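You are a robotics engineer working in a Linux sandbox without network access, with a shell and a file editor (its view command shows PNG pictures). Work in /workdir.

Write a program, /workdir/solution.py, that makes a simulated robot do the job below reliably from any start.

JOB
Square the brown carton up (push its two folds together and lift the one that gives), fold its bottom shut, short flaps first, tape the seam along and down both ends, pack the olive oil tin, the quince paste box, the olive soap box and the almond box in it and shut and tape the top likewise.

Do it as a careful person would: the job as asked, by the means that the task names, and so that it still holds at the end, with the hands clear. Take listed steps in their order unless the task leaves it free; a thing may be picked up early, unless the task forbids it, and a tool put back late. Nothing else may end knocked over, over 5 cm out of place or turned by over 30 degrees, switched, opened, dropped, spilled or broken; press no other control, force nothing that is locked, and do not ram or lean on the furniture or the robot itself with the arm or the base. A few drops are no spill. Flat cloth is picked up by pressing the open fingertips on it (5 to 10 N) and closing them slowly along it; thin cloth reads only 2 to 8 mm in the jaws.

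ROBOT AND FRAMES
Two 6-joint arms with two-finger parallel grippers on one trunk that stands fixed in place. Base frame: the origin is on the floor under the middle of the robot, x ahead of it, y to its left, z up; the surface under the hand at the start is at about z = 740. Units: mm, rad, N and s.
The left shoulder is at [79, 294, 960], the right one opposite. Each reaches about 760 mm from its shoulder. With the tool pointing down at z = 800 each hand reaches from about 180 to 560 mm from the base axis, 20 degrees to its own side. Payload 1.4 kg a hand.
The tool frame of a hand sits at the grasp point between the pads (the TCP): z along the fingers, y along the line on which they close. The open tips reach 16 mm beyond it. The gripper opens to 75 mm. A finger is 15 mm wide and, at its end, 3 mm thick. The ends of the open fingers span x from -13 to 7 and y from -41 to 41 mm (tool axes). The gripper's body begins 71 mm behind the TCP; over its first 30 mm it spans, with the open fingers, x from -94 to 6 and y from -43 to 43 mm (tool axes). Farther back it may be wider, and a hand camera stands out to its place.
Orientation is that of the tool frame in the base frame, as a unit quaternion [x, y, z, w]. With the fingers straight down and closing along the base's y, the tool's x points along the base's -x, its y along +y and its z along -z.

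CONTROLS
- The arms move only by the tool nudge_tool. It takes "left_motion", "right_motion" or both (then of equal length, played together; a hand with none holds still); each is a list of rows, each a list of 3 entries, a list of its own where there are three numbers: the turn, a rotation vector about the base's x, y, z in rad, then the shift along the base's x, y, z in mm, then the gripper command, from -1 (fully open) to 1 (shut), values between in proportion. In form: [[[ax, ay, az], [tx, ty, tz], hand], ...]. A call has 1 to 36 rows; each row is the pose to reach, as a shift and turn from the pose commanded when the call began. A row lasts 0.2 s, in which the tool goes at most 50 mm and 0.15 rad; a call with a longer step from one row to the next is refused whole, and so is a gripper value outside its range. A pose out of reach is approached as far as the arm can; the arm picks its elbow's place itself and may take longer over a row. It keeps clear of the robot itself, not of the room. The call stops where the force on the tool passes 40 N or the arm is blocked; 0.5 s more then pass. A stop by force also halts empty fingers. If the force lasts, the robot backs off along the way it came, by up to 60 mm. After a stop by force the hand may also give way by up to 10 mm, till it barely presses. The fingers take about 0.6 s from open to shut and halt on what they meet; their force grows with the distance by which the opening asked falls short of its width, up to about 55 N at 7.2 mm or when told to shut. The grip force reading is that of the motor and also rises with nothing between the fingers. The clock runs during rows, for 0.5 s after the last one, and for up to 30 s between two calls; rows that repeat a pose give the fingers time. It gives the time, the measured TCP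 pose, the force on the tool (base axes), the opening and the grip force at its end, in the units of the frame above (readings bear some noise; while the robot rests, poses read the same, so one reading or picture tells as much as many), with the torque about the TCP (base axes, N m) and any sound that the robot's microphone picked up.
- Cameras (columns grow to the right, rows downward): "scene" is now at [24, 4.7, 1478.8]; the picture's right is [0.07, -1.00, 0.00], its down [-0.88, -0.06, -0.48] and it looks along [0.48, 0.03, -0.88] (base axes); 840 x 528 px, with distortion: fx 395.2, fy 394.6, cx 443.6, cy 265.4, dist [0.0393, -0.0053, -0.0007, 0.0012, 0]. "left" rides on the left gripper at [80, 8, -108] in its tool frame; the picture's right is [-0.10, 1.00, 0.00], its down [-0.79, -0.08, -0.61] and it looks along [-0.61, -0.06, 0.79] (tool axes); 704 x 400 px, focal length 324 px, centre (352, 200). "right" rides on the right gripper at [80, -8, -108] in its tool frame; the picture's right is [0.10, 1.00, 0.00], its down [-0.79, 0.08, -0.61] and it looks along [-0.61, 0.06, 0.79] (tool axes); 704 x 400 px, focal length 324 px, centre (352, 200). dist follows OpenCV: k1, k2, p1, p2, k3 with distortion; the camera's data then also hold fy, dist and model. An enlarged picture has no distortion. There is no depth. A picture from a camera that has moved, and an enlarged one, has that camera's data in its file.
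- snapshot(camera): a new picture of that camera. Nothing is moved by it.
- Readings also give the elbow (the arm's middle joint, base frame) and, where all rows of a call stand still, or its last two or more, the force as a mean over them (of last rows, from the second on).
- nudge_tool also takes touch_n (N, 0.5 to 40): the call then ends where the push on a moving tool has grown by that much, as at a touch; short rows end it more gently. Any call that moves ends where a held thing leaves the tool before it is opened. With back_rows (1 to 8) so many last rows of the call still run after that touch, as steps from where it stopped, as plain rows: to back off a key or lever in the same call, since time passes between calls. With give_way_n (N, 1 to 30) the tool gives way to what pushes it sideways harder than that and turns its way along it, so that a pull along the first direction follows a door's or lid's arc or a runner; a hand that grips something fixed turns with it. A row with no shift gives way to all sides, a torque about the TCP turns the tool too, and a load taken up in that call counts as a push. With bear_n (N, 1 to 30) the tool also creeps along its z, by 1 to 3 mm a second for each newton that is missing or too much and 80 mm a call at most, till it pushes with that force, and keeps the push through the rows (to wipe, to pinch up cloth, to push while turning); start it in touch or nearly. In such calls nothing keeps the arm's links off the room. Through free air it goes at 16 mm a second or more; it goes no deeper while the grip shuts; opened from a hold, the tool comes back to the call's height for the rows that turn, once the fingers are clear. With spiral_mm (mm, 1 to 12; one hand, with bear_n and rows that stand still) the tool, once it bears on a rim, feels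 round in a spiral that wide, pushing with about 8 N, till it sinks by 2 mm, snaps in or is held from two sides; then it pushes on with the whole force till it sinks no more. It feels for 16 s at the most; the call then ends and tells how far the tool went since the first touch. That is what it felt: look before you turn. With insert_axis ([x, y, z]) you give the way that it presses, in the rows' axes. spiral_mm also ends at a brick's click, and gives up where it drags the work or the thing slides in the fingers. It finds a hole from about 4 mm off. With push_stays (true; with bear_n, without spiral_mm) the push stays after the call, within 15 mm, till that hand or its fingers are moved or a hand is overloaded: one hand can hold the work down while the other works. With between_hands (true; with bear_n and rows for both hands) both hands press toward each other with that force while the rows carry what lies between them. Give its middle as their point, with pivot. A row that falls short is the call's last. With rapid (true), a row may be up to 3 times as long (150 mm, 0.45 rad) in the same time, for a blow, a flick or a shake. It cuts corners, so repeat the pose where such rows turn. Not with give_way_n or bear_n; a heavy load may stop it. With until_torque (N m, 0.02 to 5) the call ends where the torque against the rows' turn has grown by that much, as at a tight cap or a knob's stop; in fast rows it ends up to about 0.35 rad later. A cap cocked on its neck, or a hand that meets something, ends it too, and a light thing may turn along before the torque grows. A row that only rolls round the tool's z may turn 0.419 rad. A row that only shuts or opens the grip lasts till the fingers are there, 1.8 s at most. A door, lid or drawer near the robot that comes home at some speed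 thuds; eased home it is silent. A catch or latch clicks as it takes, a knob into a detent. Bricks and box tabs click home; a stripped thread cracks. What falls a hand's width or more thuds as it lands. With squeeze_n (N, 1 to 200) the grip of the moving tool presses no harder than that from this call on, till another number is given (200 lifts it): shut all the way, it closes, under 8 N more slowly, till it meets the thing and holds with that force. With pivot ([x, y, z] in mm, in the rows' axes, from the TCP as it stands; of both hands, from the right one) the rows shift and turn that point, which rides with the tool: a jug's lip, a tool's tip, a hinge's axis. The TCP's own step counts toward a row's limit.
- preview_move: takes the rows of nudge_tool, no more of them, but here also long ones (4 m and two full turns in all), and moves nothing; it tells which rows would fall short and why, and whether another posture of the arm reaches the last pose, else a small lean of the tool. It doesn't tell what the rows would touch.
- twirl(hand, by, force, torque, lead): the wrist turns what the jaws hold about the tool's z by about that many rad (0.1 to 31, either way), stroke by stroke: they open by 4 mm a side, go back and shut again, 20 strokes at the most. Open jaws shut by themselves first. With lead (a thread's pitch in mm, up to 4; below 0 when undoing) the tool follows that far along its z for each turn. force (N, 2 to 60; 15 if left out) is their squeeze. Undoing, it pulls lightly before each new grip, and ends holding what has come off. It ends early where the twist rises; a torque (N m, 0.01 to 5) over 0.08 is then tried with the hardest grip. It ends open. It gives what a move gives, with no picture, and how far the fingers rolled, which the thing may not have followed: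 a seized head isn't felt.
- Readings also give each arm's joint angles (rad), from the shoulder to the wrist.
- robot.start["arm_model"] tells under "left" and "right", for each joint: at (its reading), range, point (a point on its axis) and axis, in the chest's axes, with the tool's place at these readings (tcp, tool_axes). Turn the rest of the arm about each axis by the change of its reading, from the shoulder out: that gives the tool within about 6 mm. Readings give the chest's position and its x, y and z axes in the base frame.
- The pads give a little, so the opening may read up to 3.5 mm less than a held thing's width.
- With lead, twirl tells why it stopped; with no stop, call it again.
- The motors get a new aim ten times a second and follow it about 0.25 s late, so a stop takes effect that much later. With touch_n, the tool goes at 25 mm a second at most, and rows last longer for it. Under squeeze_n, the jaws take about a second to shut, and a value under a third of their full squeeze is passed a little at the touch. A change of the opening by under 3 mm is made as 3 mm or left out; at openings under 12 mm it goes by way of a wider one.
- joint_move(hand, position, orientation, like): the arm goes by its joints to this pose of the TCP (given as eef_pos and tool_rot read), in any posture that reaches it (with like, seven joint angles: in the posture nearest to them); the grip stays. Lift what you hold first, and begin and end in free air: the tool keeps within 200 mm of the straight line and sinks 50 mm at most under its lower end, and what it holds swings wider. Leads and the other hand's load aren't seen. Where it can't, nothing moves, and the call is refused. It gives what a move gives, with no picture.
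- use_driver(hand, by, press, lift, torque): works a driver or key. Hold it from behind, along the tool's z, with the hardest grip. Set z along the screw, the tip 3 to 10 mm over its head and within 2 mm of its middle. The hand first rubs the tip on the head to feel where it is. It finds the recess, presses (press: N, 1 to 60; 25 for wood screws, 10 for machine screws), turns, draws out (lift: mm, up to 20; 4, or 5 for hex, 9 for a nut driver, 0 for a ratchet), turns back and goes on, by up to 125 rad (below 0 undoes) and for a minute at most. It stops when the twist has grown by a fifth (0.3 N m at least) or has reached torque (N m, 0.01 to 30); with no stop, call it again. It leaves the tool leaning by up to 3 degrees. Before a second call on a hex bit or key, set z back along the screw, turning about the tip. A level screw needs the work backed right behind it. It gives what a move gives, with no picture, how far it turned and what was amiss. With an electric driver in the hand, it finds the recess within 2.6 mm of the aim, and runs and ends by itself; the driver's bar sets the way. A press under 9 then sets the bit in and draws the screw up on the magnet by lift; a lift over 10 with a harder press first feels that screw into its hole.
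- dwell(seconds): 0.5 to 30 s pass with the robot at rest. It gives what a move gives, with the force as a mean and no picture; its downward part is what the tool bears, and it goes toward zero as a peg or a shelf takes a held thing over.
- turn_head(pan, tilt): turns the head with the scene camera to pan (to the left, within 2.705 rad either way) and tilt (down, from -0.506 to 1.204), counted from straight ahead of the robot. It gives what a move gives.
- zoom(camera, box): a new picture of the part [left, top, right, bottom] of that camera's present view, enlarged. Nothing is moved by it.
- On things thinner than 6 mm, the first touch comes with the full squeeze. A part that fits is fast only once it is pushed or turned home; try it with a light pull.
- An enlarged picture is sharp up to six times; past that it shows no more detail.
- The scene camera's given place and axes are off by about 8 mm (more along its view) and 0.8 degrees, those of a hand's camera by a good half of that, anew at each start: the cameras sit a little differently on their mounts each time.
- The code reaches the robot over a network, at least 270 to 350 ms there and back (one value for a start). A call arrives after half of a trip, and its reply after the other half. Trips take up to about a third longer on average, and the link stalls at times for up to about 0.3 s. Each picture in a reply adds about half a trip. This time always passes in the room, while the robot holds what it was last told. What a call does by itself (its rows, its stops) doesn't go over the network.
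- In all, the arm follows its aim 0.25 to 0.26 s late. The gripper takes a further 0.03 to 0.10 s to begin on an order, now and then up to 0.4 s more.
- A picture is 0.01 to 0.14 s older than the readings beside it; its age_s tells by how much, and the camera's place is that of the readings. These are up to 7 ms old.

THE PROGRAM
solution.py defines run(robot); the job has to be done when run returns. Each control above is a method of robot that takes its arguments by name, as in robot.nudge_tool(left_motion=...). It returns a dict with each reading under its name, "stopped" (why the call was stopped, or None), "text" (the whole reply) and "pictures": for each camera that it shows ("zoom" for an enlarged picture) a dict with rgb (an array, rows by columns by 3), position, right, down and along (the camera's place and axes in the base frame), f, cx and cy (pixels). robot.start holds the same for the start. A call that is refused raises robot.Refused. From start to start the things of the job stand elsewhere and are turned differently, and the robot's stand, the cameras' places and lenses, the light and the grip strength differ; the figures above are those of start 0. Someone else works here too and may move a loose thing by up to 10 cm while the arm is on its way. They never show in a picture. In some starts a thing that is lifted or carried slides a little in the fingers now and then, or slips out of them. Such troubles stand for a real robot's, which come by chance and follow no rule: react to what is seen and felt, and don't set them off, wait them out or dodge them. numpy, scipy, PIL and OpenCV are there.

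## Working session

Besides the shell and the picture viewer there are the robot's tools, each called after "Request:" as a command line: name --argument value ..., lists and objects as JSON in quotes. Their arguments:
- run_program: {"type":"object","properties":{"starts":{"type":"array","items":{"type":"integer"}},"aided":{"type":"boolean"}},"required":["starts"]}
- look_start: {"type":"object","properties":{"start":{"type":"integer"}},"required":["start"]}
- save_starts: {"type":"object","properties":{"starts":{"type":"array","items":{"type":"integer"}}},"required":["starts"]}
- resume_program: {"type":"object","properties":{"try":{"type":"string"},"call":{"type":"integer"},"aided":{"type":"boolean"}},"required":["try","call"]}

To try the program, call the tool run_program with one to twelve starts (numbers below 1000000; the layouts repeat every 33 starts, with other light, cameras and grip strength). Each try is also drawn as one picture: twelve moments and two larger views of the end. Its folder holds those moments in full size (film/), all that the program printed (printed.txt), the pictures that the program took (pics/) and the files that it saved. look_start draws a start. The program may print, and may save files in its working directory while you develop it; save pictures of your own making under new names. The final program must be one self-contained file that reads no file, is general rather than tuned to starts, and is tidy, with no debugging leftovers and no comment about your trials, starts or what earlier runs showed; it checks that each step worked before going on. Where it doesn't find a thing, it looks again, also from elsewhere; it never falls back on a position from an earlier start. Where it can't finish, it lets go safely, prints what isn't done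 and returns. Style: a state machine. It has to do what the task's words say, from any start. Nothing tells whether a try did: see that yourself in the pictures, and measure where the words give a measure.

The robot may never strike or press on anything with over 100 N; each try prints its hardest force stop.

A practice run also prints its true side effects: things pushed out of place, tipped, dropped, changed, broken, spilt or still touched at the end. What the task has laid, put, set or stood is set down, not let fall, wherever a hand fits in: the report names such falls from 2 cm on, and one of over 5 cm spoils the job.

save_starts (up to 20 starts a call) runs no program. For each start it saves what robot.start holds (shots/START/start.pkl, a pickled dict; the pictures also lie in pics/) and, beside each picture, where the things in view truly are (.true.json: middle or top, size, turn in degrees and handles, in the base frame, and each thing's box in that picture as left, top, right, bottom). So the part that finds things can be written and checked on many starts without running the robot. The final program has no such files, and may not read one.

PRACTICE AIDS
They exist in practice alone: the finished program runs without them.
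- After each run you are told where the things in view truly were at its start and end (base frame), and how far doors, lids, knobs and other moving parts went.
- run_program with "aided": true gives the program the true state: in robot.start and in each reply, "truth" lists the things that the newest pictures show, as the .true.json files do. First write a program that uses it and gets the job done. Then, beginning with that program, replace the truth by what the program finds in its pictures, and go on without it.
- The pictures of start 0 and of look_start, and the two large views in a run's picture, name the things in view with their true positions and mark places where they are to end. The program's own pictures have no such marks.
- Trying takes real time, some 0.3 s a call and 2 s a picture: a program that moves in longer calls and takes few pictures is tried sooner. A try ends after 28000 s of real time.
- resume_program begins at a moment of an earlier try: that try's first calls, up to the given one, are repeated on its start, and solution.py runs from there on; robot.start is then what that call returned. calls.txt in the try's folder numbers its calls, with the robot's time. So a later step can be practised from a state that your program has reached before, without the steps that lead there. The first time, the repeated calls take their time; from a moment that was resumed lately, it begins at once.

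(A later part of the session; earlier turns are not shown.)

View /workdir/m.png

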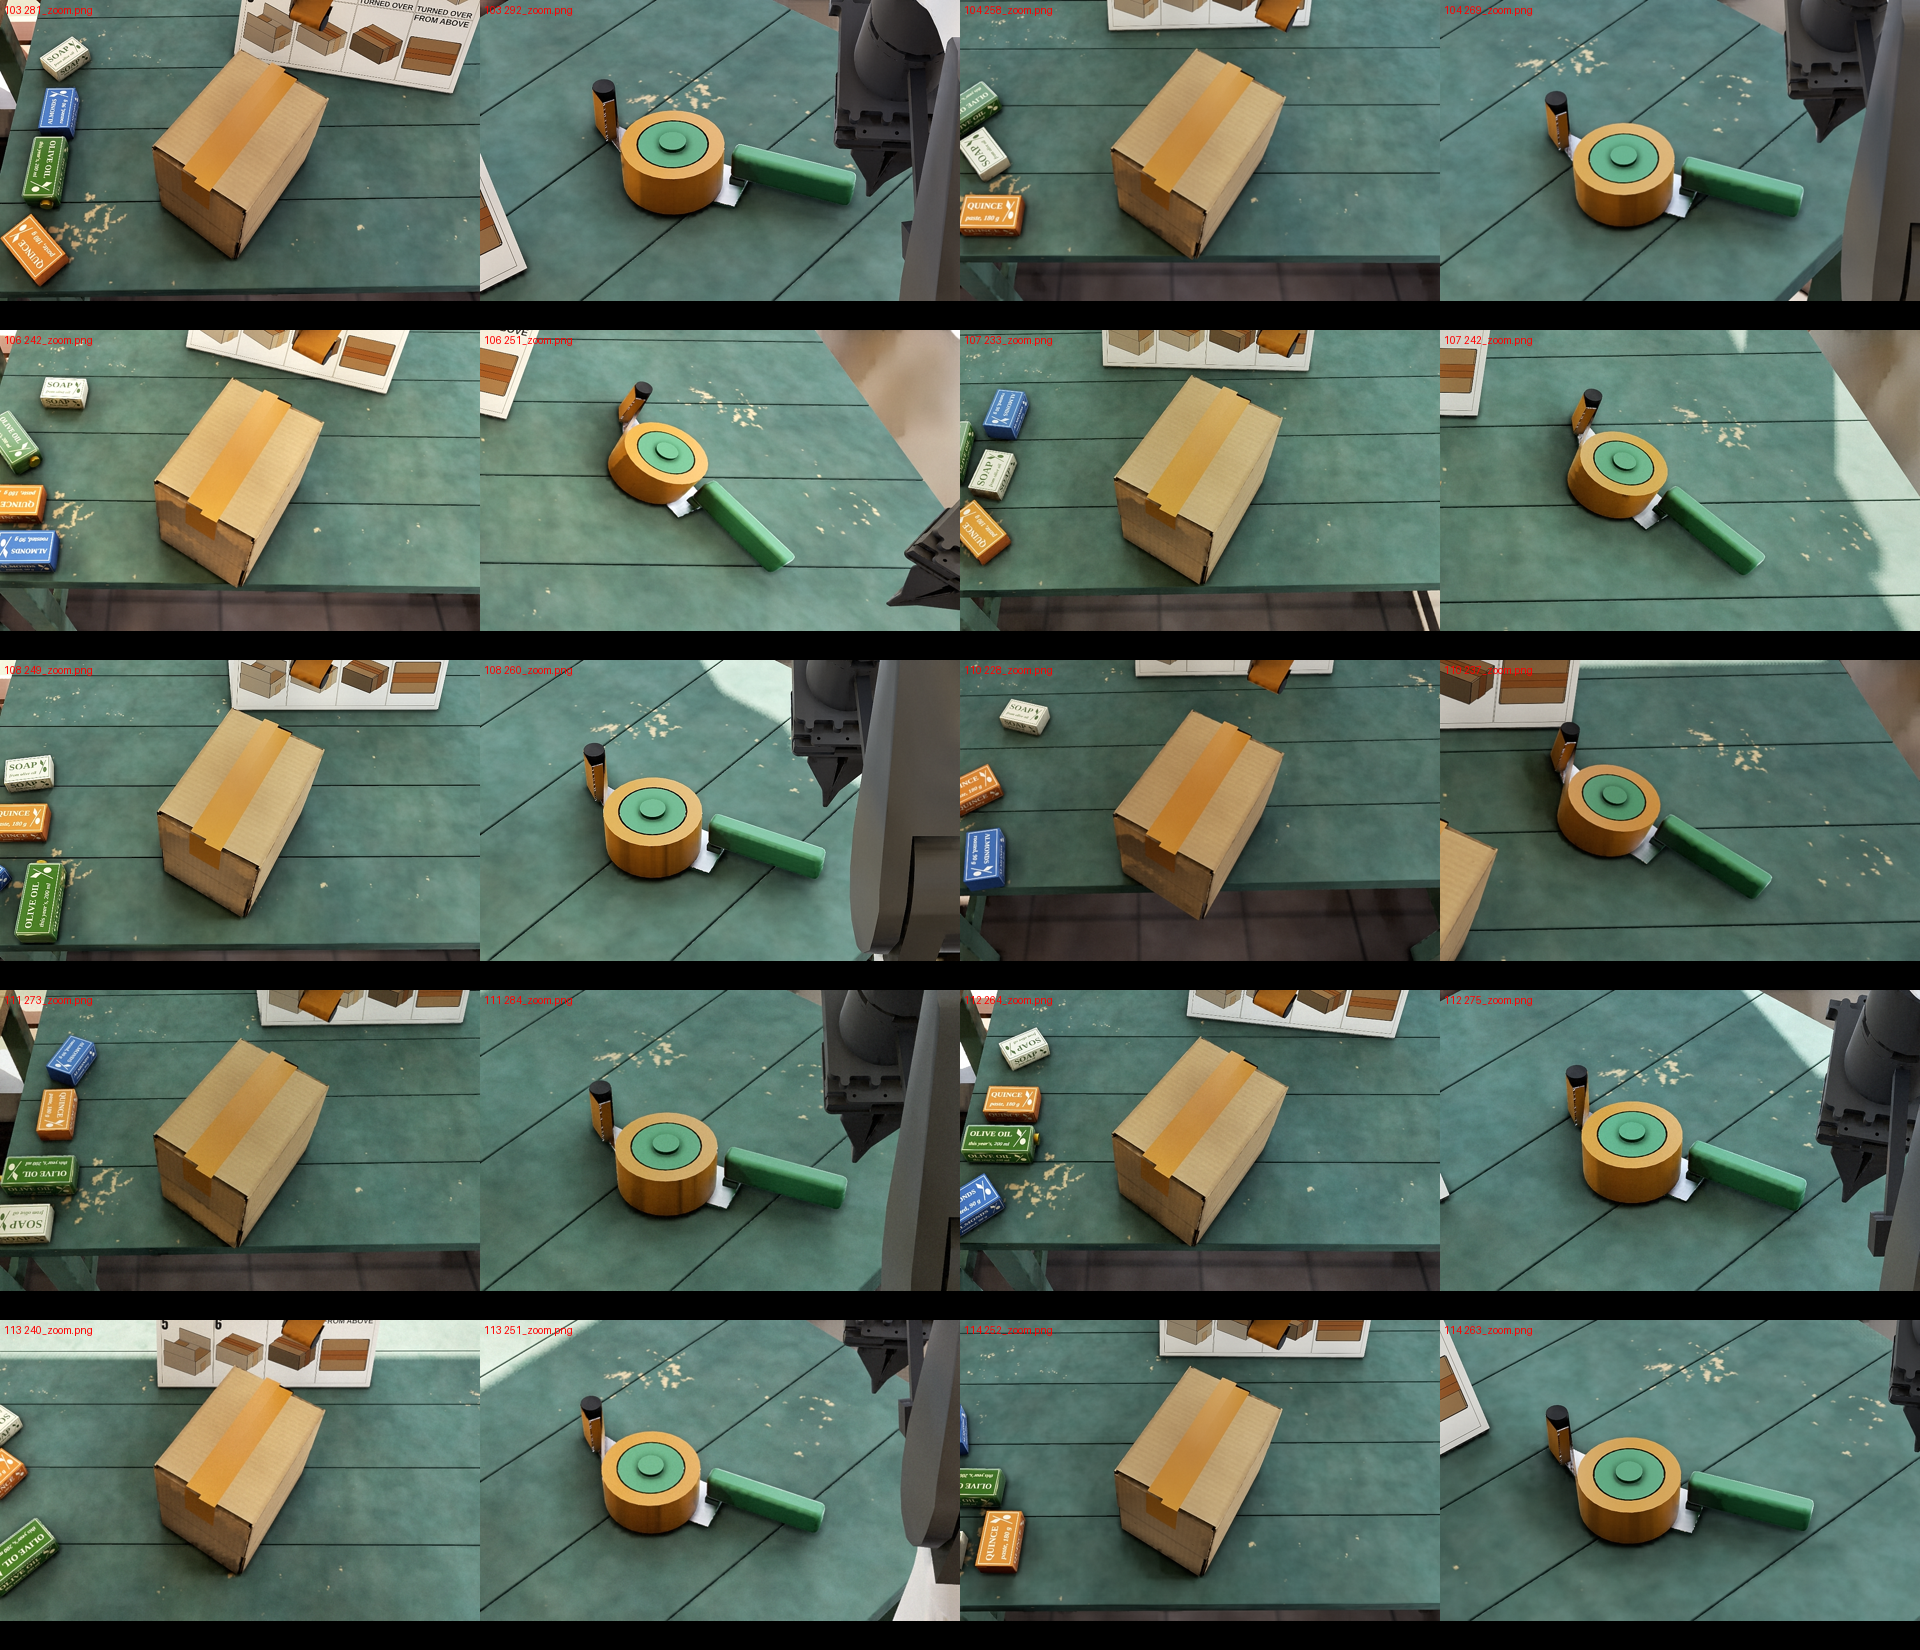

